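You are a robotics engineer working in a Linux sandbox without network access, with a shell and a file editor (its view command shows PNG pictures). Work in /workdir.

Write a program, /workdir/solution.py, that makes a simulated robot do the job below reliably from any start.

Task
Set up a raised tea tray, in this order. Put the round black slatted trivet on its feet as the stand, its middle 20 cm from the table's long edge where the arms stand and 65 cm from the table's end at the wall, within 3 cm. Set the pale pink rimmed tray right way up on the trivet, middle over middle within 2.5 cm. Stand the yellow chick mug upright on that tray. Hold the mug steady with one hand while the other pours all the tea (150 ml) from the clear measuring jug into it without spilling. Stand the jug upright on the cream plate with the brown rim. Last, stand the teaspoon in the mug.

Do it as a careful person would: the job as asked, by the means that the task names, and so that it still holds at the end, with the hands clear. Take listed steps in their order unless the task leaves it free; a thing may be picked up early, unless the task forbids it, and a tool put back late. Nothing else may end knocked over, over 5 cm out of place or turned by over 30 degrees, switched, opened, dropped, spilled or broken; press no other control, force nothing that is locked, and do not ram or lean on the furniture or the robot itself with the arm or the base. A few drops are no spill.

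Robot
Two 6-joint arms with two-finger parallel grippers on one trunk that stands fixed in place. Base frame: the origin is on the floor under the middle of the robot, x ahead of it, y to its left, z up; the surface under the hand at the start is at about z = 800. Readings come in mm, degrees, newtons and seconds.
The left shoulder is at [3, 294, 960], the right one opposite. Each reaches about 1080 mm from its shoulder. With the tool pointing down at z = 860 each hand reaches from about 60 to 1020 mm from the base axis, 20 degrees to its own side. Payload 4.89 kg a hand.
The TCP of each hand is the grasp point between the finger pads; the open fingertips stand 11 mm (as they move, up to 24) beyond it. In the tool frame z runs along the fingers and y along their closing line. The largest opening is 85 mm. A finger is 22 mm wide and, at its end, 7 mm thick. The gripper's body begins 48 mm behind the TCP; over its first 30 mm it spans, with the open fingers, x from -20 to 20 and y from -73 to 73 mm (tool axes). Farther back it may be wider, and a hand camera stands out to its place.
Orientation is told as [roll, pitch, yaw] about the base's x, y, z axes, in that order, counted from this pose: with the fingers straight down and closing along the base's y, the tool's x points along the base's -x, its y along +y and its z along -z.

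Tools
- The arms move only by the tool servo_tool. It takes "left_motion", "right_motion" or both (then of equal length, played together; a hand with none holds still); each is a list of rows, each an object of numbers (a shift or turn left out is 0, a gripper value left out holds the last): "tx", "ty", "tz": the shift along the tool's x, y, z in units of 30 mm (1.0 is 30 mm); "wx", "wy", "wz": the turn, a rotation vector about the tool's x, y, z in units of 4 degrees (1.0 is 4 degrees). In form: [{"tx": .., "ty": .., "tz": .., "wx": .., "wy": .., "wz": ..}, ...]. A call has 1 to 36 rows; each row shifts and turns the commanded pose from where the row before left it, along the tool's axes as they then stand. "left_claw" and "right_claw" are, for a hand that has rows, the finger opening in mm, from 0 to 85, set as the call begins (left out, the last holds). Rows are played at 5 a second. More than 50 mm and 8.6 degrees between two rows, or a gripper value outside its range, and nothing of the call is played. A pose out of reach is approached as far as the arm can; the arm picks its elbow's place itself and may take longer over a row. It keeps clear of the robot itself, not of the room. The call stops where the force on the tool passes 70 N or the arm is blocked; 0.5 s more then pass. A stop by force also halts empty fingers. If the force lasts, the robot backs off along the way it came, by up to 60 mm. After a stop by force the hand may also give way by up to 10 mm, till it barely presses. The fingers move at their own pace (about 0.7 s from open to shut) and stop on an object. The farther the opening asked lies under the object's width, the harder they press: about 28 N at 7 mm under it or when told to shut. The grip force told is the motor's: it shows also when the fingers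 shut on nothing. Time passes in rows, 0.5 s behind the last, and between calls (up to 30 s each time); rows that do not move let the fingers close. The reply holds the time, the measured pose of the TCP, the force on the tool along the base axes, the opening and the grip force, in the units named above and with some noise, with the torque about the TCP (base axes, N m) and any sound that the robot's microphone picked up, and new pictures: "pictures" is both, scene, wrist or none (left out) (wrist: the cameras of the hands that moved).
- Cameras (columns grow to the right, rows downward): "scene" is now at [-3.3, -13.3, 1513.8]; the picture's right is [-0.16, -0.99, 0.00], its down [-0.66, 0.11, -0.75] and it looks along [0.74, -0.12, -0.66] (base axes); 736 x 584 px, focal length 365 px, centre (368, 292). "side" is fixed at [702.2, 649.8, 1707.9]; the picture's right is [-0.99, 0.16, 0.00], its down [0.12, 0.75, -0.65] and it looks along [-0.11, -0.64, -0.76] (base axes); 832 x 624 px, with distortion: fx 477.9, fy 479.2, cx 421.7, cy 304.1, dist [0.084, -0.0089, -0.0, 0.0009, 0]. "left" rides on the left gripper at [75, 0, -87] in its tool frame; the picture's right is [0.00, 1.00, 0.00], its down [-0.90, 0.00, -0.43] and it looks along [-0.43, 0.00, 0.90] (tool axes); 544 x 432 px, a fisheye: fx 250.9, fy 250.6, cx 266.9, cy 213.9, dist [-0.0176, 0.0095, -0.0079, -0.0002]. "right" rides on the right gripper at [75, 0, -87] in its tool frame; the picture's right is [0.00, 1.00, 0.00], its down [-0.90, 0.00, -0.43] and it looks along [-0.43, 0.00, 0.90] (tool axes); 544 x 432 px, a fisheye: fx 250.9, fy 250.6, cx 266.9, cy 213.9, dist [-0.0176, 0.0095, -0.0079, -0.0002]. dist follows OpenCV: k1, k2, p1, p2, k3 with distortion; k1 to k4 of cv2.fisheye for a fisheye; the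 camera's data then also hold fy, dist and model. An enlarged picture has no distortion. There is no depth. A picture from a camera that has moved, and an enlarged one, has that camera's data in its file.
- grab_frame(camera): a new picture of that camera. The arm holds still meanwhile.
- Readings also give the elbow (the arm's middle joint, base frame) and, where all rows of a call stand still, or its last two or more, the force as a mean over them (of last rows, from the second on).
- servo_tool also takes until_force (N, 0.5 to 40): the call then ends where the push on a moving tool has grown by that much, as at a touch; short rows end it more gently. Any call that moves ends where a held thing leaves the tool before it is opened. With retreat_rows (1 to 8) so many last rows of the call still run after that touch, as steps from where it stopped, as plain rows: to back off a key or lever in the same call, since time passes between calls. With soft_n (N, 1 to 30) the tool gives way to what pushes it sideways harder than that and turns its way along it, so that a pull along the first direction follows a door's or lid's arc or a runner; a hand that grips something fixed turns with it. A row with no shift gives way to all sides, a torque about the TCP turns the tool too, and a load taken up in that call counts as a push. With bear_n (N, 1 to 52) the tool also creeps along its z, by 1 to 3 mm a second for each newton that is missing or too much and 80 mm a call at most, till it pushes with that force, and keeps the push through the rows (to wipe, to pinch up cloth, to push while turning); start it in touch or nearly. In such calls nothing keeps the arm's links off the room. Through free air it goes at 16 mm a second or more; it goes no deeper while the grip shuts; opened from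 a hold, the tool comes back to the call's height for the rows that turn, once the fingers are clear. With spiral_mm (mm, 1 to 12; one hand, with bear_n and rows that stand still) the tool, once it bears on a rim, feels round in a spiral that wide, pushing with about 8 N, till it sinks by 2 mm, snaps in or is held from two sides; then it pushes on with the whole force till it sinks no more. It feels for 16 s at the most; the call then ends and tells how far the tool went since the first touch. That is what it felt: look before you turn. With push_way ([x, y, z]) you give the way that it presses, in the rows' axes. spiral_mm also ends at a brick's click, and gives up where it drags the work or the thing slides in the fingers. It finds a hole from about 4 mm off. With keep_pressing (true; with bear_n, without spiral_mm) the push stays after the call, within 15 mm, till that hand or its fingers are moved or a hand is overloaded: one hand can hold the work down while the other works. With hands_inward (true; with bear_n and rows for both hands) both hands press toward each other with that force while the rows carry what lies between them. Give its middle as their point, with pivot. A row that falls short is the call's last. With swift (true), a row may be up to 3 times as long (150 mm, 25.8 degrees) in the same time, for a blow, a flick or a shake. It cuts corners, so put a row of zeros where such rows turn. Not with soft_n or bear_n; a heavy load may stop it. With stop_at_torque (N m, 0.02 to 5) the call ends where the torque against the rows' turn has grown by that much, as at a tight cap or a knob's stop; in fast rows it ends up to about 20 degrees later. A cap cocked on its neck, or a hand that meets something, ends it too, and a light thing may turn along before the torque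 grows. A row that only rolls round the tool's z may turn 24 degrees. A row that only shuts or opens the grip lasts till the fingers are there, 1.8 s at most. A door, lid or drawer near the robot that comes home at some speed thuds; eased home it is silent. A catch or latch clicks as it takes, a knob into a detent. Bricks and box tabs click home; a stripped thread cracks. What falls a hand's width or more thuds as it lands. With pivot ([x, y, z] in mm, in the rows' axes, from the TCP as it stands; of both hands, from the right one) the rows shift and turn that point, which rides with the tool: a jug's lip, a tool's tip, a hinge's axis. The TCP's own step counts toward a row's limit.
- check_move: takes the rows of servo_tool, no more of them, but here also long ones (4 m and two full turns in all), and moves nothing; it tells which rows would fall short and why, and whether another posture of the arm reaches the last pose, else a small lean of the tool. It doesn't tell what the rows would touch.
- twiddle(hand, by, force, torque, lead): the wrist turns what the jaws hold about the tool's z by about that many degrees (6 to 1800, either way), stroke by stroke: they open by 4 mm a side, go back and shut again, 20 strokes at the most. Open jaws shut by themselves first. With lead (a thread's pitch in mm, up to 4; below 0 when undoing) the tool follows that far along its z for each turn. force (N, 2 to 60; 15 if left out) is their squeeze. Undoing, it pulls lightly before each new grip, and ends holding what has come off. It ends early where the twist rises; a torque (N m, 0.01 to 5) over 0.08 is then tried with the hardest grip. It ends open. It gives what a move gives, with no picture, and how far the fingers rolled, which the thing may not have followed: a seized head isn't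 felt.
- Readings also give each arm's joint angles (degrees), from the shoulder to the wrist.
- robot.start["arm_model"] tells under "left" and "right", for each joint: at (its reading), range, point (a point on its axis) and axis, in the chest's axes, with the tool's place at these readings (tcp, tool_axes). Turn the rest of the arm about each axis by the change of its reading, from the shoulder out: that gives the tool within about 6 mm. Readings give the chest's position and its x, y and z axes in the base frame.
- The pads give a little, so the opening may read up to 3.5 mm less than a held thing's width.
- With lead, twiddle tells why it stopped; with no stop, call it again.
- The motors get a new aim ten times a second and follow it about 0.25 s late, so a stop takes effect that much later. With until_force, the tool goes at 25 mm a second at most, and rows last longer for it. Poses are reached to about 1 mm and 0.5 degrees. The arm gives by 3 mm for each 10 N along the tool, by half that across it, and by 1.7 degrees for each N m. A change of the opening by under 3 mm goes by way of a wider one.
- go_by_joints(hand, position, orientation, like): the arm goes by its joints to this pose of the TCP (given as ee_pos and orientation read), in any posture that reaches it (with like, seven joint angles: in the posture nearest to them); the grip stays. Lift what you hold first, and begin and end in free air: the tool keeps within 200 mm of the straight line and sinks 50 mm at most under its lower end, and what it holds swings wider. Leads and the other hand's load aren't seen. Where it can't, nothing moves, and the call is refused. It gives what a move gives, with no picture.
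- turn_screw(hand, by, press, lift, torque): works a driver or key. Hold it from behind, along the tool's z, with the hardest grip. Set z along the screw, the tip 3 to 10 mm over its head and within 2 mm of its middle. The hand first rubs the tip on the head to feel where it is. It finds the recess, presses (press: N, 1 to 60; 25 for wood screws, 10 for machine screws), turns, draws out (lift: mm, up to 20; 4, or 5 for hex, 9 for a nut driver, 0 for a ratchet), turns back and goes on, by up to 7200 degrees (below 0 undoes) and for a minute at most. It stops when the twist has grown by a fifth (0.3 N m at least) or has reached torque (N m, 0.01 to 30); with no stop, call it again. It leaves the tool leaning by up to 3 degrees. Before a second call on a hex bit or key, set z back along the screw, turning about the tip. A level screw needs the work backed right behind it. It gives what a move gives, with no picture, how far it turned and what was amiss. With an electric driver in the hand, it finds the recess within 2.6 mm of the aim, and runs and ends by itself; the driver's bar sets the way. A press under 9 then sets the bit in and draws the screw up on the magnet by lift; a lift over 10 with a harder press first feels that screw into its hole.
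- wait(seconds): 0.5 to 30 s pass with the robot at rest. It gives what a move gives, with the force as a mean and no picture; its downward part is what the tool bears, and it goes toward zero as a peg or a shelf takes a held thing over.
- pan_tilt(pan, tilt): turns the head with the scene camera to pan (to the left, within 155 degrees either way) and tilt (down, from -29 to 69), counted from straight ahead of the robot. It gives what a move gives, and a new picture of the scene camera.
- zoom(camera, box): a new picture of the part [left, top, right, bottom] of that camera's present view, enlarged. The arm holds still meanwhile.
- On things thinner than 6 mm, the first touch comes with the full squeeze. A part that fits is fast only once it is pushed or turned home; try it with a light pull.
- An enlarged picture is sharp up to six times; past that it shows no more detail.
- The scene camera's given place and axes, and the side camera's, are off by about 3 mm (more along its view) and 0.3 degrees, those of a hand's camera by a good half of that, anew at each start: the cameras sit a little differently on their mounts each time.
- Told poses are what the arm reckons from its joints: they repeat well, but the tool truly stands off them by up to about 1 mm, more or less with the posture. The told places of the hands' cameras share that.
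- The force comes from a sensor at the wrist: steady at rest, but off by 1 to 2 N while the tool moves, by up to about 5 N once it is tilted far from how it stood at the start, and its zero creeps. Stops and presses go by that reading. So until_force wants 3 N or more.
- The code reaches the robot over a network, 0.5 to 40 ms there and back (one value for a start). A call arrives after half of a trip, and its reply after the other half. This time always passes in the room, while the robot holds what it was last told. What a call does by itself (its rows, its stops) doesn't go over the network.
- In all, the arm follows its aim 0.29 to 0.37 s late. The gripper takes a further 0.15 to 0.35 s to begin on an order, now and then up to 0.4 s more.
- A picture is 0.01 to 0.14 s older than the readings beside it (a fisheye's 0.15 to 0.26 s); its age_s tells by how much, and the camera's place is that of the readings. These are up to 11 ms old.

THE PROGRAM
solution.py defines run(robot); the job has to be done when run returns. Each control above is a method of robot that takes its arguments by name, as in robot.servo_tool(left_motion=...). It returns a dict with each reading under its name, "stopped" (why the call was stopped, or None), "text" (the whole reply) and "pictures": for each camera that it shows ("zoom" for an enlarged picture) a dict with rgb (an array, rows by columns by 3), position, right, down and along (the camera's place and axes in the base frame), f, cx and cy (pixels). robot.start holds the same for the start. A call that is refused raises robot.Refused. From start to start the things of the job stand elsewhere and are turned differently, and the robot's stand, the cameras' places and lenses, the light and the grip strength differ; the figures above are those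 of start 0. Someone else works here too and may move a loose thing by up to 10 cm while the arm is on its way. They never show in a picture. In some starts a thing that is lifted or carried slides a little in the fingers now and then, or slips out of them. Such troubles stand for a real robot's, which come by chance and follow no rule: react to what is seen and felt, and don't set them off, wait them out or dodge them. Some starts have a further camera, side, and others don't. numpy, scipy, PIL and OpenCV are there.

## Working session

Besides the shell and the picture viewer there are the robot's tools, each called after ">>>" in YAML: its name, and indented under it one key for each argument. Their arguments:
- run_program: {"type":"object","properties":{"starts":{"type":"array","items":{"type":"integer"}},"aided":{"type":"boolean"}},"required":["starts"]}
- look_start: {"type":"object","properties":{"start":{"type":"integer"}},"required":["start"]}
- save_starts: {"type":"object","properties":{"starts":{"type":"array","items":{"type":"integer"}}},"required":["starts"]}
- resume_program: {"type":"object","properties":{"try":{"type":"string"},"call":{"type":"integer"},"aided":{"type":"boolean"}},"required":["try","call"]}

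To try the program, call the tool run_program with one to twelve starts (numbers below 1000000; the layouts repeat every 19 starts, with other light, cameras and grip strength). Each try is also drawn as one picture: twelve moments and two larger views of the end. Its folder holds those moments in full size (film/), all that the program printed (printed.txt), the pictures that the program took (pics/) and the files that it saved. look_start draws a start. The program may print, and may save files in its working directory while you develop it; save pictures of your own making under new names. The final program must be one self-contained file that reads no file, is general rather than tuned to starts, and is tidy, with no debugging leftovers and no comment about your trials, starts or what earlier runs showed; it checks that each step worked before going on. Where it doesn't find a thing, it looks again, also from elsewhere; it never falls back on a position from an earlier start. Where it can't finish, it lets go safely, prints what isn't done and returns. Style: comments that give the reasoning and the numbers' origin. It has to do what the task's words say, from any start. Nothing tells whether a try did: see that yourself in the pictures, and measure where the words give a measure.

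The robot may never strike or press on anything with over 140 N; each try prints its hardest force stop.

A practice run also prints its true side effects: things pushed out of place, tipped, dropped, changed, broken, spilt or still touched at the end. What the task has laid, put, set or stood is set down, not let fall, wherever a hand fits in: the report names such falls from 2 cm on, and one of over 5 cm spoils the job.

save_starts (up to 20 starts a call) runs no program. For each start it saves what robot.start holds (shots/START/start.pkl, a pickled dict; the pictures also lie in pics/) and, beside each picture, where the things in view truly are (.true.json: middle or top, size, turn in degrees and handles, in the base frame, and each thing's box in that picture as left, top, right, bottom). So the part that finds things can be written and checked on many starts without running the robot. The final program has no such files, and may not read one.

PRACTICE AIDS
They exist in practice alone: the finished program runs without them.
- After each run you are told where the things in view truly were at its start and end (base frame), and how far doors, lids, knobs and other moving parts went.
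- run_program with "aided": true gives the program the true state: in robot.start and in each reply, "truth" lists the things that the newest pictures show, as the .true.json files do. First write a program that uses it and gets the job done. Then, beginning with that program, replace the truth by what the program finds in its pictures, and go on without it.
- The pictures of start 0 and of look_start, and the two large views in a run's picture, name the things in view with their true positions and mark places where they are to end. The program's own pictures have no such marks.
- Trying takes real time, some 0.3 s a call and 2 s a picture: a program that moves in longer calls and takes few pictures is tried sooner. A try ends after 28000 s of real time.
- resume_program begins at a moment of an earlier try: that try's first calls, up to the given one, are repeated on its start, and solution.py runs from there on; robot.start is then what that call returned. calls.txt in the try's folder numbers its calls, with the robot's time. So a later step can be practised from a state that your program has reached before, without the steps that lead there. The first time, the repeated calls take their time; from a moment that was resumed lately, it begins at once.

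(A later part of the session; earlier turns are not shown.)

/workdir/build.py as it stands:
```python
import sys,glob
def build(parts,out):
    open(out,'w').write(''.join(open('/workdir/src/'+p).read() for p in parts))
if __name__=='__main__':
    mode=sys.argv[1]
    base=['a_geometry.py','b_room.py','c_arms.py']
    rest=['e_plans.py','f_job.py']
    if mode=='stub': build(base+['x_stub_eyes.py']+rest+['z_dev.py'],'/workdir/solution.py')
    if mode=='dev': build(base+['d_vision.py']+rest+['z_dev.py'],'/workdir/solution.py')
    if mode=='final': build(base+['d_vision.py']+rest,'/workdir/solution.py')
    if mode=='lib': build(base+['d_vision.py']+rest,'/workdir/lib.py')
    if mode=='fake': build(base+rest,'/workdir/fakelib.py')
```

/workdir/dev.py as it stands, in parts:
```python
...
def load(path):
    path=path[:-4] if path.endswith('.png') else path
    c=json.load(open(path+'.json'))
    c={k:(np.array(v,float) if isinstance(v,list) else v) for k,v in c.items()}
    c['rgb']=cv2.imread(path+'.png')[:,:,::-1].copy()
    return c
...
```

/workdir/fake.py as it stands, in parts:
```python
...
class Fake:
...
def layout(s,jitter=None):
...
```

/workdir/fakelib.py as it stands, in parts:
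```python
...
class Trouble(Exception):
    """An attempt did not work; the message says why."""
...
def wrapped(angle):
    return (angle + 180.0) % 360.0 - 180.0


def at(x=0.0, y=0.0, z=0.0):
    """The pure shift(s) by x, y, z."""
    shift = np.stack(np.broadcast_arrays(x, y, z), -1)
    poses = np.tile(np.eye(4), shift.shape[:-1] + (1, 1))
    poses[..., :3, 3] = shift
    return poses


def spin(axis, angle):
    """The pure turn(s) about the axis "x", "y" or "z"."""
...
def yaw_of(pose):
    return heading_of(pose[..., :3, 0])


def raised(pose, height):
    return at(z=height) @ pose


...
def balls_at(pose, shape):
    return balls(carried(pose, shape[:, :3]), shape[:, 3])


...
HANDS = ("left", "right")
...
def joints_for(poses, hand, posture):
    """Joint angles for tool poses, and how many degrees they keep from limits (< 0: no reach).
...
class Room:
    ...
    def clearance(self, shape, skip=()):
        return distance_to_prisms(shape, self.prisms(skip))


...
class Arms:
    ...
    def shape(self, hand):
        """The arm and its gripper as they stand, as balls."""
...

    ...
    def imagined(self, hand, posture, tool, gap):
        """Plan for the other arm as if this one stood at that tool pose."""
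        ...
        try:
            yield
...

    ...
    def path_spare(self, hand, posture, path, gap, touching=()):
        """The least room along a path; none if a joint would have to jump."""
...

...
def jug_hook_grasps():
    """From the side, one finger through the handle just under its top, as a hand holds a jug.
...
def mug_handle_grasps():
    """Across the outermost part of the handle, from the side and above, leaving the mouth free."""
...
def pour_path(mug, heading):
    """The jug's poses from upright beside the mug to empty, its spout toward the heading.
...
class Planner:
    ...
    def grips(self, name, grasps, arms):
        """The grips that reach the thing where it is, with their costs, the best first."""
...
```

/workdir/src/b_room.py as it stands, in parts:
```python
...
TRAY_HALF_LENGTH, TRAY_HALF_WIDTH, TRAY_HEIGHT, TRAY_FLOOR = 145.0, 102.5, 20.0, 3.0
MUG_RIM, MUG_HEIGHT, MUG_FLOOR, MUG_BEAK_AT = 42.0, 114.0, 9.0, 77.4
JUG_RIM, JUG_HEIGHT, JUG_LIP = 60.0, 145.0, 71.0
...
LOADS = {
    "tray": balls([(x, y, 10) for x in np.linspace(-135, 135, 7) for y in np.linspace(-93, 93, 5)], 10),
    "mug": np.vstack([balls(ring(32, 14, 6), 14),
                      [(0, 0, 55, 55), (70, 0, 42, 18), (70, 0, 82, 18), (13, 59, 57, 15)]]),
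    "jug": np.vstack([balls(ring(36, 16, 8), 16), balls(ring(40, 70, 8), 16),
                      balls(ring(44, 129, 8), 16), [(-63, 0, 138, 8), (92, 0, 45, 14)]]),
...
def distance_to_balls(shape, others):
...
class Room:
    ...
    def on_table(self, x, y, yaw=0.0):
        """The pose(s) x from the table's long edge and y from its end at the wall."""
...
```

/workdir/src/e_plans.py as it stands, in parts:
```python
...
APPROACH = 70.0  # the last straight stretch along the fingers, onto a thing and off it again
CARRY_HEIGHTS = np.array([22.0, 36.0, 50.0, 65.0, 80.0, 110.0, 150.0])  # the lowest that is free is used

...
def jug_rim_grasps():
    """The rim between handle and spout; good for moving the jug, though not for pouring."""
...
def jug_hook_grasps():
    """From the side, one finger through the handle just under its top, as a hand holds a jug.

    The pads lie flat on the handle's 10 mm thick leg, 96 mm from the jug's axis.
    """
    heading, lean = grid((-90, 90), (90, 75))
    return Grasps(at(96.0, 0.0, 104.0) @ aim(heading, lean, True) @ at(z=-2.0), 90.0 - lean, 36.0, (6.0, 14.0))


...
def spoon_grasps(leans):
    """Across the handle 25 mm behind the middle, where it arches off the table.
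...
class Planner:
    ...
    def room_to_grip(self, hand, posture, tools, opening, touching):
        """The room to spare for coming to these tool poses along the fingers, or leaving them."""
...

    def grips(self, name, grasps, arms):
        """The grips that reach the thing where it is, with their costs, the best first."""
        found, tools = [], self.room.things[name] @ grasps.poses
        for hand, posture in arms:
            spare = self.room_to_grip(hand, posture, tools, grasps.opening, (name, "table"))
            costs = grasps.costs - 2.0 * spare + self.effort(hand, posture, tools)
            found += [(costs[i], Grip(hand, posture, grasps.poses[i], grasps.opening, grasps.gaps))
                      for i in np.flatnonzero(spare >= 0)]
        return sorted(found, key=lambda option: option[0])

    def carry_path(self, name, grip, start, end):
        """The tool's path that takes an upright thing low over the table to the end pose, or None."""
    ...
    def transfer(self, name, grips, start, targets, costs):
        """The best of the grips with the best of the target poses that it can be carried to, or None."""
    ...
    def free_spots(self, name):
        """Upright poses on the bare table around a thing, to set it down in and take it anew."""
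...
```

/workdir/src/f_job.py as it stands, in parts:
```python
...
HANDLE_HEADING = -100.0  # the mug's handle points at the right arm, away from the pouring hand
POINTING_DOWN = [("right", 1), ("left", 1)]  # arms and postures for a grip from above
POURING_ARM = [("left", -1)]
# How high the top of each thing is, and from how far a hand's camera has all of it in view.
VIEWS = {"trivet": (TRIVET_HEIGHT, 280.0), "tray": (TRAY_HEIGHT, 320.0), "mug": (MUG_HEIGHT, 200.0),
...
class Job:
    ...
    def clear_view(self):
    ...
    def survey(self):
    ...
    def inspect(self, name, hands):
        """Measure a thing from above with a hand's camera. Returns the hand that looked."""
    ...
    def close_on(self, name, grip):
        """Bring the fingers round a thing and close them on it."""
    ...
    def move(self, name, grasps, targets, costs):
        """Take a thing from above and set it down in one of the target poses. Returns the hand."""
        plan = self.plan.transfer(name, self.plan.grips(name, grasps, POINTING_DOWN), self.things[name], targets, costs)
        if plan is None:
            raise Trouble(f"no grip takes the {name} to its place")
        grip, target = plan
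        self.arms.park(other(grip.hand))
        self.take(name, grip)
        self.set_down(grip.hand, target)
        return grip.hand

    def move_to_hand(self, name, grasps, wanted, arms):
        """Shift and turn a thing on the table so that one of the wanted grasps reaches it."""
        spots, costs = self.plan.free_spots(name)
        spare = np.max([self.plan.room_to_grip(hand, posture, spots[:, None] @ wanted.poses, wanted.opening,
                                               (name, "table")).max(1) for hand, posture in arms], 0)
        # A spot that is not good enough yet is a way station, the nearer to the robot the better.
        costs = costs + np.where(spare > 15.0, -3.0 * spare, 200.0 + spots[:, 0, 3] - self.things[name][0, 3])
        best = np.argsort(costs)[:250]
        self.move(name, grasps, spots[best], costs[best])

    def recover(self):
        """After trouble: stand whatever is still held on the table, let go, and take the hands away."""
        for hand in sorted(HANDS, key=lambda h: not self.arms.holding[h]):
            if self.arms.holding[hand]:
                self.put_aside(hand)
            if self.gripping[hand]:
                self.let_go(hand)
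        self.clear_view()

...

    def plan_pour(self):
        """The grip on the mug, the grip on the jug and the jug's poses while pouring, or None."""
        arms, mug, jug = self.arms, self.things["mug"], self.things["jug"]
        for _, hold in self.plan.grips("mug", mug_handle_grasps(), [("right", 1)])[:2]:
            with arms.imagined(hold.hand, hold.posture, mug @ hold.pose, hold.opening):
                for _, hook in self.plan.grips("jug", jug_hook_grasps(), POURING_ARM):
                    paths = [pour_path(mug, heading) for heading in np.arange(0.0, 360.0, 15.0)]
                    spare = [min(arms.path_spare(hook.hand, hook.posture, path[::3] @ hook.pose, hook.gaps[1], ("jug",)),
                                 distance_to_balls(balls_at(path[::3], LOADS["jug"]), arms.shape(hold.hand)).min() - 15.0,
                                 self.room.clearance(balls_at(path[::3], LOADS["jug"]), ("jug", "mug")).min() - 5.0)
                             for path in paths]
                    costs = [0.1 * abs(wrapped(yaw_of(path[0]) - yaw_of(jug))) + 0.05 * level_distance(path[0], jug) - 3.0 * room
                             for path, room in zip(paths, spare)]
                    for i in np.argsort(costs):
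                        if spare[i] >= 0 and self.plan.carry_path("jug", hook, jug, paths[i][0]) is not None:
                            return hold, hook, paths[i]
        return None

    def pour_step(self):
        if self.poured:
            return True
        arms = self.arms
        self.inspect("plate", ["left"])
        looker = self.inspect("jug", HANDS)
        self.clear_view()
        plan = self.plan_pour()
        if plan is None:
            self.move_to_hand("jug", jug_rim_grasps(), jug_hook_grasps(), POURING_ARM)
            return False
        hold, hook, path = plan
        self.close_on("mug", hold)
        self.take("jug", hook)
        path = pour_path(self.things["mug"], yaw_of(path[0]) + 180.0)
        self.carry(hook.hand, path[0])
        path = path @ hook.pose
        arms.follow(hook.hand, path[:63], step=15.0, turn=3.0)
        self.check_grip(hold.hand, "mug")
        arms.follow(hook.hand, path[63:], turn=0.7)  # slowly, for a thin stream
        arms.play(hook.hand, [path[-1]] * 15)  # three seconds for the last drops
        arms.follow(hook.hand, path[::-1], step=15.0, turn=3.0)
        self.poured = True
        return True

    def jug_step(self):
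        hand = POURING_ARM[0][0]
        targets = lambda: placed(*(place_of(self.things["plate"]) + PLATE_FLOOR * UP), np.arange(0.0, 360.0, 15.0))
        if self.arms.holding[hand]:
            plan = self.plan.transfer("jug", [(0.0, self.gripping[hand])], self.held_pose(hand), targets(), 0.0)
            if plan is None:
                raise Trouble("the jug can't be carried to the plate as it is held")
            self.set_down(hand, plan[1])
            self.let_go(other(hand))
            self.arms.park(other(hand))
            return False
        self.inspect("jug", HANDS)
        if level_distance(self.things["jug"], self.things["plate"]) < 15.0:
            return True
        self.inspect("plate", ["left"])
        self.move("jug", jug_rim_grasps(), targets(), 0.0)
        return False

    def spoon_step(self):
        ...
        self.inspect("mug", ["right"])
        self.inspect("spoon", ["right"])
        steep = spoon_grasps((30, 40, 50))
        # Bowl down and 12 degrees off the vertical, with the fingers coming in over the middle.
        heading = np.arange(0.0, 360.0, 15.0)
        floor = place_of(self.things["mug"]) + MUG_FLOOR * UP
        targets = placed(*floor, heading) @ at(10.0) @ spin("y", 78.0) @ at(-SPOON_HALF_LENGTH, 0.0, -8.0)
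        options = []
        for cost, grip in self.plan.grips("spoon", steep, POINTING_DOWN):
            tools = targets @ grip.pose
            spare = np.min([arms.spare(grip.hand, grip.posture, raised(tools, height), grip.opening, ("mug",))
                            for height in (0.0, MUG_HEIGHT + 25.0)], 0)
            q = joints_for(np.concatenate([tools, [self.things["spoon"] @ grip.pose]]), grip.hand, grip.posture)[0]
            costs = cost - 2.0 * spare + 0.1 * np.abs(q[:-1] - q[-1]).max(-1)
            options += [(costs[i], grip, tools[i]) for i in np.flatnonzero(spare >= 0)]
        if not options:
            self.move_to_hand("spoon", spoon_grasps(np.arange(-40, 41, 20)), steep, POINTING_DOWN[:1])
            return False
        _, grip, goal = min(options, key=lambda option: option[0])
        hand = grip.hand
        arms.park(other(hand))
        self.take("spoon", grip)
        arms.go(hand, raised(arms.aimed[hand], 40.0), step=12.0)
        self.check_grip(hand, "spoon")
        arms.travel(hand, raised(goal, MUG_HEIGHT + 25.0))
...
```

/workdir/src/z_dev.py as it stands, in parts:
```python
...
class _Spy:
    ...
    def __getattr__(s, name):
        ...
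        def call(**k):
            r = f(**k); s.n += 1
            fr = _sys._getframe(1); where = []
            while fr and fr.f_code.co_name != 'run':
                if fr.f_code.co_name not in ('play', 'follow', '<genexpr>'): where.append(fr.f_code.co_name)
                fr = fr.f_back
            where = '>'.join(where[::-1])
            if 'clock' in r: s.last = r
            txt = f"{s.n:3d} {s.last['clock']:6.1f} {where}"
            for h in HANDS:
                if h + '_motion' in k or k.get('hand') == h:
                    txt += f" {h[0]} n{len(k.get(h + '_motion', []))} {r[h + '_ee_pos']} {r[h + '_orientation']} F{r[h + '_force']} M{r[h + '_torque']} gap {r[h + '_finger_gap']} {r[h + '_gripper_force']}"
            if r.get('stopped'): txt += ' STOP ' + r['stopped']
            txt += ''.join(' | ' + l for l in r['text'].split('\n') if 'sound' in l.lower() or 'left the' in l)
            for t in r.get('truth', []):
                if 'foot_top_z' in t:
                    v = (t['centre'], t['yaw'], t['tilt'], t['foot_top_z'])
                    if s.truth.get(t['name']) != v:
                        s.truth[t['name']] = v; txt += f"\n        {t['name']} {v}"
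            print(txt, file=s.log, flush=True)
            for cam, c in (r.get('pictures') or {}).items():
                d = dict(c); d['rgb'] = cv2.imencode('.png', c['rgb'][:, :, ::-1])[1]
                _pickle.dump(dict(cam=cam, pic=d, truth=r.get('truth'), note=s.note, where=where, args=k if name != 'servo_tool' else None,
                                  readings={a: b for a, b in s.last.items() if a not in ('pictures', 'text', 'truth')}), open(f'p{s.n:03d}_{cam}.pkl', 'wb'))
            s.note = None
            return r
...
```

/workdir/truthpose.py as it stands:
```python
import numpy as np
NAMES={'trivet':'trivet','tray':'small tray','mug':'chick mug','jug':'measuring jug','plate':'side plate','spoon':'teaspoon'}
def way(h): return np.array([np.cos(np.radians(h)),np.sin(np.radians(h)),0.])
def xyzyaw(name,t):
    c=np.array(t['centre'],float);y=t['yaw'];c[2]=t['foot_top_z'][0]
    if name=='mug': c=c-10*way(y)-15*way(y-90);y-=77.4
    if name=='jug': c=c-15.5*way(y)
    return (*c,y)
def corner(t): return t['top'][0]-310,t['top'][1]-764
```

```bash
cd /workdir && python3 - <<'EOF'
s=open('src/z_dev.py').read()
s=s.replace("if 'foot_top_z' in t:","if 'foot_top_z' in t and t['name'] in ('trivet','small tray','chick mug','measuring jug','side plate','teaspoon'):")
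s=s.replace("where = '>'.join(where[::-1])","where = '>'.join(where[::-1]).replace('_step', '')")
s=s.replace("txt += ' STOP ' + r['stopped']","txt += ' STOP ' + r['stopped'].replace('the force on the tool changed by as much as was asked', 'touch').split('; the comm')[0]")
open('src/z_dev.py','w').write(s)
s=open('src/b_room.py').read()
s=s.replace("42.0, 114.0, 9.0, 77.4","42.0, 114.0, 4.0, 77.4")
open('src/b_room.py','w').write(s)
EOF
grep -v -E "mushroom|courgette|carrot|spatula|strainer|vegetable" runs/013_start0/log.txt | sed -n '/^ 66/,/^ 99/p' | cut -c1-200 | sed 's/_step//'
cat > t6.py <<'EOF'
from fake import *
r=Fake(pickle.load(open('shots/6/start.pkl','rb')));r.corner,r.things=layout(6)
j=Job(r);r.job=j;j.survey()
g=j.room.on_table(200,650);j.things['trivet']=g;j.things['tray']=raised(g@spin('z',90),18);j.things['mug']=raised(g@spin('z',-100),21)
mug=j.things['mug'];arms=j.arms
H=j.plan.grips("mug", mug_handle_grasps(), [("right", 1)]);print([round(c) for c,_ in H])
hold=H[0][1]
with arms.imagined(hold.hand, hold.posture, mug @ hold.pose, hold.opening):
  for k,hp in enumerate(jug_hook_grasps().poses):
    o=[]
    for h in range(0,360,15):
        p=pour_path(mug,h)[::3]
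        o.append((h,int(joints_for(p@hp,'left',-1)[1].min()),int(arms.path_spare('left',-1,p@hp,14,('jug',))),int(distance_to_balls(balls_at(p,LOADS['jug']),arms.shape('right')).min())))
    print(k,[x for x in o if x[1]>-5])
EOF
python3 build.py fake; python3 t6.py
```

```text
 66  157.3 pour>inspect>measure
 67  163.0 pour>clear_view>park>travel l n25 [302.2, 450.0, 1271.8] [0.1, -0.1, -0.1] F[0.4, -0.3, 0.4] M[0.06, 0.05, 0.02] gap 84.7 0.0
 68  167.2 pour>close_on>travel r n17 [609.0, -113.5, 936.6] [-0.4, -49.7, 80.0] F[-0.5, -0.5, -2.0] M[0.23, -0.14, -0.01] gap 85.1 0.0
 69  167.2 pour>close_on>confirm>measure
 70  169.8 pour>close_on r n6 [608.9, -113.4, 936.6] [-0.3, -49.7, 80.0] F[-0.4, 0.4, -2.0] M[0.15, -0.12, 0.0] gap 45.1 0.0
 71  171.5 pour>close_on>go r n5 [613.5, -91.5, 917.3] [-0.4, -49.7, 80.0] F[-1.2, 0.1, -1.6] M[0.14, -0.19, -0.09] gap 45.1 0.0
 72  174.8 pour>close_on>feel>go r n13 [618.9, -61.6, 891.9] [-0.3, -49.7, 80.0] F[-0.9, -0.2, -1.3] M[0.12, -0.14, -0.05] gap 45.1 0.0
 73  177.7 pour>close_on>set_fingers r n8 [618.9, -61.6, 892.0] [-0.2, -49.7, 79.9] F[-1.0, -0.2, -1.0] M[0.13, -0.06, -0.02] gap 17.8 27.6
        chick mug ([638.0, 3.0, 878.0], -24.0, 0, [821.0, 935.0])
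 74  181.2 pour>take>close_on>travel>turn_wrist_over>travel l n14 [362.1, 97.6, 1255.7] [-61.8, 45.3, 4.8] F[-0.9, -0.4, 1.2] M[0.15, -0.09, 0.15] gap 84.7 0.0
 75  183.2 pour>take>close_on>travel>turn_wrist_over l n0 [519.5, 111.4, 1414.4] [-118.0, 45.2, 4.9] F[1.2, -0.9, 0.2] M[-0.03, -0.08, -0.05] gap 84.7 0.1
        chick mug ([638.0, 2.0, 878.0], -24.0, 0, [821.0, 935.0])
 76  187.4 pour>take>close_on>travel l n18 [783.3, 159.7, 923.2] [-0.4, 75.2, 178.8] F[2.9, 0.2, 0.2] M[0.04, 0.13, -0.01] gap 84.7 0.1
 77  187.4 pour>take>close_on>confirm>measure
 78  190.0 pour>take>close_on l n6 [783.1, 159.4, 923.4] [-0.4, 75.2, 178.9] F[2.4, 0.1, -0.2] M[0.04, 0.04, 0.0] gap 35.9 0.1
 79  191.7 pour>take>close_on>go l n5 [812.5, 158.7, 916.0] [-0.4, 75.2, 178.8] F[2.0, -0.4, -0.2] M[0.03, 0.01, 0.08] gap 35.9 0.0
 80  195.0 pour>take>close_on>feel>go l n13 [850.3, 157.9, 905.4] [-0.2, 75.2, 178.9] F[1.9, 0.9, -0.3] M[0.02, 0.06, -0.06] gap 35.9 0.2
        measuring jug ([856.0, 73.0, 872.0], 85.0, 0, [800.0, 945.0])
 81  197.9 pour>take>close_on>set_fingers l n8 [850.1, 157.6, 905.9] [3.3, 75.2, -177.9] F[1.4, -1.2, 2.2] M[-0.49, 0.09, -0.1] gap 10.0 27.7
        measuring jug ([857.0, 77.0, 873.0], 85.0, 0, [800.0, 946.0])
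 82  201.2 pour>carry l n13 [816.8, 203.1, 977.2] [-2.1, 75.1, 133.2] F[0.4, 0.8, -1.5] M[0.35, -0.02, -0.13] gap 10.0 27.6
        measuring jug ([767.0, 141.0, 940.0], 42.0, 3, [862.0, 1017.0])
 83  206.5 pour l n23 [723.5, 110.4, 1083.5] [-82.4, 26.7, 61.9] F[1.6, 0.7, -1.1] M[0.17, 0.28, -0.19] gap 10.0 28.2
        measuring jug ([726.0, 101.0, 996.0], 37.0, 65, [884.0, 1109.0])
 84  213.8 pour l n33 [684.8, 69.7, 1117.5] [-88.4, 6.3, 60.3] F[2.1, 0.5, -1.2] M[0.05, 0.11, -0.19] gap 10.0 28.0
        measuring jug ([710.0, 83.0, 1034.0], 9.0, 86, [939.0, 1129.0])
 85  221.1 pour l n33 [640.3, 23.1, 1128.0] [-94.2, -14.5, 60.6] F[2.0, 0.1, -0.4] M[0.06, 0.18, -0.14] gap 10.0 27.7
        measuring jug ([686.0, 56.0, 1060.0], -125.0, 107, [953.0, 1167.0])
 86  224.8 pour l n15 [640.3, 23.2, 1128.0] [-94.2, -14.5, 60.6] F[1.8, 0.3, -0.7] M[0.04, 0.16, -0.13] gap 10.0 27.7
 87  229.5 pour l n20 [744.2, 128.7, 1098.1] [-79.2, 35.1, 63.5] F[1.2, 0.6, -0.5] M[0.15, 0.13, -0.14] gap 10.0 27.6
        measuring jug ([738.0, 109.0, 1013.0], 40.0, 56, [897.0, 1128.0])
 88  234.2 pour l n20 [816.2, 200.1, 979.0] [-3.6, 75.3, 131.9] F[0.3, 1.5, 0.3] M[0.23, 0.1, -0.14] gap 10.0 28.1
        measuring jug ([767.0, 137.0, 942.0], 42.0, 3, [864.0, 1019.0])
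 89  237.7 jug>set_down>carry l n14 [846.1, 397.8, 925.1] [-2.6, 75.5, 162.7] F[2.0, 0.6, -1.0] M[0.17, 0.12, -0.13] gap 10.0 28.0
        measuring jug ([835.0, 319.0, 888.0], 72.0, 3, [811.0, 965.0])
 90  239.4 jug>set_down>feel>go l n8 [846.2, 397.8, 917.2] [-2.4, 75.6, 162.7] F[1.6, 1.2, -0.9] M[0.15, 0.14, -0.24] gap 10.0 28.1 STOP stopped in row 6 (left hand): the force on the tool change
        measuring jug ([835.0, 319.0, 880.0], 72.0, 3, [804.0, 957.0])
 91  242.1 jug>set_down>let_go>set_fingers l n8 [846.0, 398.0, 917.6] [-0.3, 75.6, 164.7] F[2.0, 1.7, 1.4] M[0.0, 0.24, -0.21] gap 35.9 0.0
        measuring jug ([832.0, 315.0, 878.0], 74.0, 1, [804.0, 952.0])
 92  244.2 jug>set_down>let_go>go l n7 [781.1, 415.5, 935.7] [-0.9, 75.2, 164.2] F[2.5, 0.6, 0.5] M[0.04, 0.14, -0.15] gap 35.9 0.2
        measuring jug ([831.0, 316.0, 877.0], 75.0, 0, [805.0, 950.0])
 93  246.9 jug>let_go>set_fingers r n8 [618.9, -61.7, 892.1] [0.1, -49.7, 79.6] F[0.5, 0.0, -1.7] M[0.14, -0.02, 0.07] gap 45.1 0.0
 94  249.0 jug>let_go>go r n7 [608.8, -114.2, 936.8] [0.1, -49.7, 79.6] F[-0.8, -0.1, -2.2] M[0.22, -0.13, -0.07] gap 45.1 0.0
 95  253.1 jug>park>travel r n17 [299.6, -349.3, 1271.2] [-0.1, -0.1, 0.0] F[0.4, -0.1, -0.5] M[0.02, 0.06, 0.0] gap 85.1 0.0
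 96  255.8 jug>inspect>travel l n10 [730.9, 308.2, 1037.9] [0.5, 39.3, -179.5] F[0.9, 1.4, 0.3] M[-0.13, 0.13, -0.13] gap 85.1 0.0
 97  255.8 jug>inspect>measure
 98  258.8 spoon>clear_view>park>travel l n11 [516.5, 485.7, 1184.4] [0.5, 69.4, -154.7] F[3.6, -0.4, -1.5] M[0.17, -0.04, 0.25] gap 85.1 0.1
        kitchen roll ([500.0, 810.0, 915.0], 90.0, 0, [800.0, 1030.0])
 99  263.7 spoon>inspect>travel r n21 [608.9, 62.7, 1029.2] [0.4, 15.8, 120.0] F[0.3, -1.1, 0.7] M[0.17, 0.09, -0.01] gap 85.1 0.1
[-25, -23, 10, 10]
0 [(225, 2, 4, 98), (240, 8, 17, 100)]
1 [(0, -4, -99, 60), (195, -1, -3, 85), (210, 2, 4, 93), (225, 8, 16, 98), (240, 13, 26, 100), (330, 4, -82, 82), (345, -1, -92, 74)]
2 [(30, 13, 27, 8), (45, 17, -13, -24), (60, 22, -31, -44), (75, 13, -58, -50), (90, 1, -75, -52)]
3 [(45, 16, -15, -24), (60, 17, -22, -44), (75, 17, -59, -50), (90, 7, -77, -52), (105, 0, -98, -30)]
```

```bash
cd /workdir && python3 - <<'EOF'
s=open('src/e_plans.py').read()
s=s.replace('''    The pads lie flat on the handle's 10 mm thick leg, 96 mm from the jug's axis.
''','''    The pads lie flat on the handle's 10 mm thick leg, 96 mm from the jug's axis. The TCP stops
    9 mm short of the leg's middle, or the inner knuckle would meet the jug's wall.
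''').replace("@ at(z=-2.0), 90.0 - lean, 36.0,","@ at(z=-9.0), 90.0 - lean, 33.0,")
s=s.replace('''    def grips(self, name, grasps, arms):
        """The grips that reach the thing where it is, with their costs, the best first."""
        found, tools = [], self.room.things[name] @ grasps.poses
''','''    def grips(self, name, pose, grasps, arms):
        """The grips that reach a thing in this pose, with their costs, the best first."""
        found, tools = [], pose @ grasps.poses
''')
s+='''
    def pours(self, hooks, holder):
        """The ways to pour with these grasps on the jug: (cost, the grasp's index, the jug's poses)."""
        found, (hand, posture) = [], POURING_ARM
        for heading in np.arange(0.0, 360.0, 15.0):
            path = pour_path(self.room.things["mug"], heading)
            jug = balls_at(path[::3], LOADS["jug"])
            room = min(distance_to_balls(jug, self.arms.shape(holder)).min() - 15.0,
                       self.room.clearance(jug, ("jug", "mug")).min() - 5.0)
            for i, pose in enumerate(hooks.poses):
                spare = min(room, self.arms.path_spare(hand, posture, path[::3] @ pose, hooks.gaps[1], ("jug",)))
                if spare >= 0:
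                    found.append((-3.0 * spare, i, path))
        return found

    def pour_from(self, jug, hooks, pours):
        """The best grip on a jug in this pose, and the pour that it can be carried to, or None."""
        options = [(cost + extra + 0.1 * abs(wrapped(yaw_of(path[0]) - yaw_of(jug))), grip, path)
                   for cost, grip in self.grips("jug", jug, hooks, [POURING_ARM])
                   for extra, i, path in pours if np.array_equal(hooks.poses[i], grip.pose)]
        for _, grip, path in sorted(options, key=lambda option: option[0])[:8]:
            if self.carry_path("jug", grip, jug, path[0]) is not None:
                return grip, path
        return None
'''
s=s.replace('''CARRY_HEIGHTS =''','''POINTING_DOWN = [("right", 1), ("left", 1)]  # the arms and postures for a grip from above
POURING_ARM = ("left", -1)
CARRY_HEIGHTS =''',1)
open('src/e_plans.py','w').write(s)

s=open('src/f_job.py').read()
s=s.replace('''POINTING_DOWN = [("right", 1), ("left", 1)]  # arms and postures for a grip from above
POURING_ARM = [("left", -1)]
''','')
s=s.replace('''        plan = self.plan.transfer(name, self.plan.grips(name, grasps, POINTING_DOWN), self.things[name], targets, costs)
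''','''        here = self.things[name]
        plan = self.plan.transfer(name, self.plan.grips(name, here, grasps, POINTING_DOWN), here, targets, costs)
''')
a=s.index("    def move_to_hand(");b=s.index("    def recover(")
s=s[:a]+'''    def better_spots(self, name, wanted, arm, works):
        """Poses on the table, and their costs, from which one of the wanted grasps works."""
        spots, costs = self.plan.free_spots(name)
        spare = self.plan.room_to_grip(*arm, spots[:, None] @ wanted.poses, wanted.opening, (name, "table")).max(1)
        # A spot that won't do yet is a way station, the nearer to the robot the better.
        poor = costs + 200.0 + spots[:, 0, 3] - self.things[name][0, 3]
        costs = np.where(spare > 15.0, costs - 3.0 * spare, np.inf)
        good = [i for i in np.argsort(costs)[:40] if np.isfinite(costs[i]) and works(spots[i])]
        rest = np.argsort(poor)[:150]
        return np.concatenate([spots[good], spots[rest]]), np.concatenate([costs[good], poor[rest]])

'''+s[b:]
a=s.index("    def plan_pour(");b=s.index("        self.close_on(\"mug\", hold)")
s=s[:a]+'''    def pour_step(self):
        if self.poured:
            return True
        arms, plan = self.arms, self.plan
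        self.inspect("plate", ["left"])
        self.inspect("jug", HANDS)
        self.clear_view()
        holds = plan.grips("mug", self.things["mug"], mug_handle_grasps(), POINTING_DOWN[:1])
        if not holds:
            raise Trouble("the right hand can't reach the mug's handle")
        hold, hooks = holds[0][1], jug_hook_grasps()
        with arms.imagined(hold.hand, hold.posture, self.things["mug"] @ hold.pose, hold.opening):
            pours = plan.pours(hooks, hold.hand)
            chosen = plan.pour_from(self.things["jug"], hooks, pours)
            if chosen is None:
                wanted = hooks._replace(poses=hooks.poses[sorted({i for _, i, _ in pours})])
                spots = self.better_spots("jug", wanted, POURING_ARM, lambda spot: plan.pour_from(spot, hooks, pours))
        if chosen is None:  # the handle is out of reach or points a bad way
            self.move("jug", jug_rim_grasps(), *spots)
            return False
        hook, path = chosen
'''+s[b:]
s=s.replace("hand = POURING_ARM[0][0]","hand = POURING_ARM[0]")
s=s.replace('self.plan.grips("spoon", steep, POINTING_DOWN)','self.plan.grips("spoon", self.things["spoon"], steep, POINTING_DOWN)')
s=s.replace('self.move_to_hand("spoon", spoon_grasps(np.arange(-40, 41, 20)), steep, POINTING_DOWN[:1])','self.move("spoon", spoon_grasps(np.arange(-40, 41, 20)), *self.better_spots("spoon", steep, POINTING_DOWN[0], lambda spot: True))')
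open('src/f_job.py','w').write(s)
EOF
python3 build.py fake; (timeout 550 python3 fake.py 0 30 > f1.txt 2>&1 &  timeout 550 python3 fake.py 30 60 > f2.txt 2>&1; wait); cat f1.txt f2.txt | cut -c1-150
```

```text
0 robot 316s calls 104 cpu 3.2 tray:r14 mug:r20 jug:l20 mug:r50 jug:l74 spoon:r0 spoon:r50
1 robot 321s calls 106 cpu 3.1 tray:l17 mug:r0 jug:r20 mug:r50 jug:l74 spoon:r19 spoon:r40
2 robot 287s calls 92 cpu 3.5 tray:l14 mug:r10 jug:r20 mug:r50 jug:l90 spoon:r40
3 robot 285s calls 93 cpu 3.3 tray:l17 mug:r29 jug:l4 mug:r50 jug:l90 spoon:r29
4 robot 301s calls 102 cpu 3.6 tray:l14 mug:r40 mug:r0 jug:l4 mug:r50 jug:l90 spoon:r40
5 robot 250s calls 80 cpu 1.5 tray:l14 mug:r10 mug:r50 jug:l74 spoon:r29
6 robot 282s calls 95 cpu 3.2 tray:l14 mug:r40 jug:l4 mug:r50 jug:l74 spoon:r40
7 robot 314s calls 106 cpu 4.0 tray:l17 mug:r10 jug:r4 mug:r50 jug:l74 spoon:r0 spoon:r40
8 robot 332s calls 107 cpu 3.8 tray:l14 mug:r40 jug:r10 mug:r50 jug:l74 spoon:r19 spoon:r29
9 robot 244s calls 79 cpu 1.5 tray:l17 mug:r10 mug:r50 jug:l74 spoon:r29
10 robot 321s calls 105 cpu 3.5 tray:l14 mug:r29 jug:l20 mug:r50 jug:l74 spoon:r19 spoon:r29
11 robot 317s calls 107 cpu 3.9 tray:l33 mug:r19 jug:r4 mug:r50 jug:l74 spoon:r0 spoon:r29
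12 robot 325s calls 106 cpu 3.3 tray:l14 mug:r30 jug:r10 mug:r50 jug:l74 spoon:r19 spoon:r29
13 robot 277s calls 92 cpu 3.6 tray:l17 mug:r10 jug:l4 mug:r50 jug:l90 spoon:r40
14 robot 318s calls 106 cpu 3.6 tray:l24 mug:r0 jug:r20 mug:r50 jug:l74 spoon:r19 spoon:r40
15 robot 317s calls 105 cpu 4.4 tray:l24 mug:r30 jug:l4 mug:r50 jug:l90 spoon:r0 spoon:r29
16 robot 333s calls 107 cpu 3.1 tray:l14 mug:r40 jug:r10 mug:r50 jug:l74 spoon:r19 spoon:r29
17 robot 279s calls 92 cpu 3.2 tray:l24 mug:r10 jug:l20 mug:r50 jug:l74 spoon:r50
18 robot 319s calls 104 cpu 3.5 tray:r14 mug:r0 jug:r30 mug:r50 jug:l90 spoon:r19 spoon:r50
19 robot 271s calls 90 cpu 3.0 tray:r14 mug:r29 jug:l4 mug:r50 jug:l90 spoon:r29
20 robot 322s calls 106 cpu 3.2 tray:l17 mug:r10 jug:r10 mug:r50 jug:l74 spoon:r0 spoon:r40
21 robot 278s calls 90 cpu 3.2 tray:r14 mug:r0 jug:l20 mug:r50 jug:l90 spoon:r29
   !!! out of reach right (array([  13.19616182,   62.97057865,    9.61724882,   33.59237561,
         59.42396511, -147.86004009]), np.float64(-8.382751182334765))
   !!! out of reach right (array([  12.72344543,   61.4224917 ,   10.97572772,   34.0310153 ,
         59.91583456, -145.73859466]), np.float64(-7.024272280471058))
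22 robot 322s calls 106 cpu 3.5 tray:l17 mug:r29 jug:l4 mug:r50 jug:l90 spoon:r0 spoon:r29
23 robot 281s calls 92 cpu 3.5 tray:l14 mug:r40 jug:l4 mug:r50 jug:l90 spoon:r50
24 robot 324s calls 106 cpu 4.2 tray:l14 mug:r29 jug:l20 mug:r50 jug:l90 spoon:r19 spoon:r29
25 robot 292s calls 95 cpu 4.3 tray:l14 mug:r29 jug:l4 mug:r50 jug:l74 spoon:r50
26 robot 325s calls 107 cpu 4.1 tray:l14 mug:r20 jug:l4 mug:r50 jug:l90 spoon:r0 spoon:r29
27 robot 349s calls 117 cpu 3.3 tray:l14 mug:r19 mug:r0 jug:r30 mug:r50 jug:l74 spoon:r19 spoon:r29
28 robot 339s calls 115 cpu 4.0 tray:l14 mug:r30 mug:r0 jug:l20 mug:r50 jug:l90 spoon:r19 spoon:r29
29 robot 284s calls 92 cpu 3.0 tray:l14 mug:r20 jug:l20 mug:r50 jug:l74 spoon:r29
30 robot 275s calls 93 cpu 2.2 tray:l24 mug:r0 mug:r50 jug:l90 spoon:r0 spoon:r50
31 robot 320s calls 106 cpu 3.3 tray:l14 mug:r30 jug:r10 mug:r50 jug:l74 spoon:r40 spoon:r29
32 robot 253s calls 81 cpu 1.6 tray:l24 mug:r10 mug:r50 jug:l74 spoon:r29
33 robot 326s calls 106 cpu 4.1 tray:l24 mug:r0 jug:r20 mug:r50 jug:l74 spoon:r19 spoon:r50
34 robot 281s calls 91 cpu 3.8 tray:l24 mug:r20 jug:l4 mug:r50 jug:l90 spoon:r29
Not done: pour the tea into the mug
35 robot 290s calls 101 cpu 8.6 tray:l14 mug:r29 jug:r4 jug:r4 jug:r4 jug:r4 jug:r4
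36 robot 282s calls 91 cpu 3.4 tray:l24 mug:r29 jug:l10 mug:r50 jug:l90 spoon:r50
37 robot 284s calls 92 cpu 3.1 tray:r14 mug:r0 jug:r20 mug:r50 jug:l90 spoon:r29
38 robot 275s calls 91 cpu 2.9 tray:r14 mug:r19 jug:l10 mug:r50 jug:l90 spoon:r29
39 robot 298s calls 94 cpu 2.5 tray:l17 mug:r0 jug:r20 mug:r50 jug:l74 spoon:r50
40 robot 278s calls 91 cpu 3.1 tray:l17 mug:r0 jug:l30 mug:r50 jug:l90 spoon:r29
   !!! out of reach right (array([  13.19616182,   62.97057865,    9.61724882,   33.59237561,
         59.42396511, -147.86004009]), np.float64(-8.382751182339067))
   !!! out of reach right (array([  12.72344518,   61.42249083,   10.97572856,   34.03101559,
         59.91583481, -145.73859354]), np.float64(-7.024271441448645))
41 robot 322s calls 106 cpu 3.3 tray:l17 mug:r29 jug:l10 mug:r50 jug:l74 spoon:r19 spoon:r29
42 robot 314s calls 105 cpu 3.2 tray:l14 mug:r19 jug:l4 mug:r50 jug:l74 spoon:r0 spoon:r40
43 robot 318s calls 105 cpu 3.3 tray:l14 mug:r19 jug:l4 mug:r50 jug:l90 spoon:r19 spoon:r29
44 robot 288s calls 94 cpu 2.0 tray:l17 mug:r29 mug:r50 jug:l74 spoon:r19 spoon:r50
45 robot 282s calls 94 cpu 2.1 tray:l33 mug:r20 mug:r50 jug:l74 spoon:r0 spoon:r40
46 robot 318s calls 107 cpu 2.8 tray:l14 mug:r29 jug:r20 mug:r50 jug:l74 spoon:r19 spoon:r29
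   !!! out of reach right (array([  13.19616182,   62.97057853,    9.61724913,   33.5923758 ,
         59.42396511, -147.86004009]), np.float64(-8.382750870559043))
   !!! out of reach right (array([  12.72344543,   61.42249159,   10.97572803,   34.03101549,
         59.91583456, -145.73859466]), np.float64(-7.02427197419234))
47 robot 272s calls 91 cpu 2.9 tray:r14 mug:r29 jug:l4 mug:r50 jug:l90 spoon:r29
48 robot 276s calls 91 cpu 2.8 tray:r14 mug:r10 jug:l30 mug:r50 jug:l74 spoon:r29
49 robot 313s calls 106 cpu 3.9 tray:l33 mug:r29 jug:l4 mug:r50 jug:l90 spoon:r20 spoon:r29
   !!! out of reach right (array([  13.19616182,   62.97057853,    9.61724913,   33.5923758 ,
         59.42396511, -147.86004009]), np.float64(-8.382750870563004))
   !!! out of reach right (array([  12.72344553,   61.42249195,   10.97572768,   34.03101536,
         59.91583445, -145.73859512]), np.float64(-7.024272321731857))
50 robot 307s calls 102 cpu 3.3 tray:l14 mug:r19 mug:r0 jug:l10 mug:r50 jug:l90 spoon:r29
51 robot 306s calls 95 cpu 3.3 tray:l17 mug:r20 jug:l10 mug:r50 jug:l90 spoon:r50
52 robot 328s calls 107 cpu 3.4 tray:l14 mug:r20 jug:r30 mug:r50 jug:l90 spoon:r0 spoon:r50
53 robot 277s calls 92 cpu 3.7 tray:l17 mug:r29 jug:l4 mug:r50 jug:l90 spoon:r50
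54 robot 328s calls 107 cpu 3.9 tray:l14 mug:r29 jug:r4 mug:r50 jug:l74 spoon:r19 spoon:r29
55 robot 277s calls 92 cpu 3.7 tray:r17 mug:r10 jug:l4 mug:r50 jug:l90 spoon:r50
56 robot 314s calls 105 cpu 3.9 tray:l17 mug:r0 jug:l20 mug:r50 jug:l74 spoon:r0 spoon:r40
57 robot 274s calls 90 cpu 2.9 tray:r14 mug:r30 jug:l10 mug:r50 jug:l90 spoon:r29
58 robot 324s calls 106 cpu 3.8 tray:l17 mug:r10 jug:r20 mug:r50 jug:l74 spoon:r40 spoon:r29
59 robot 282s calls 92 cpu 3.3 tray:l14 mug:r10 jug:r10 mug:r50 jug:l90 spoon:r29
```

```bash
cd /workdir && python3 build.py stub
```

```text
(no output)
```

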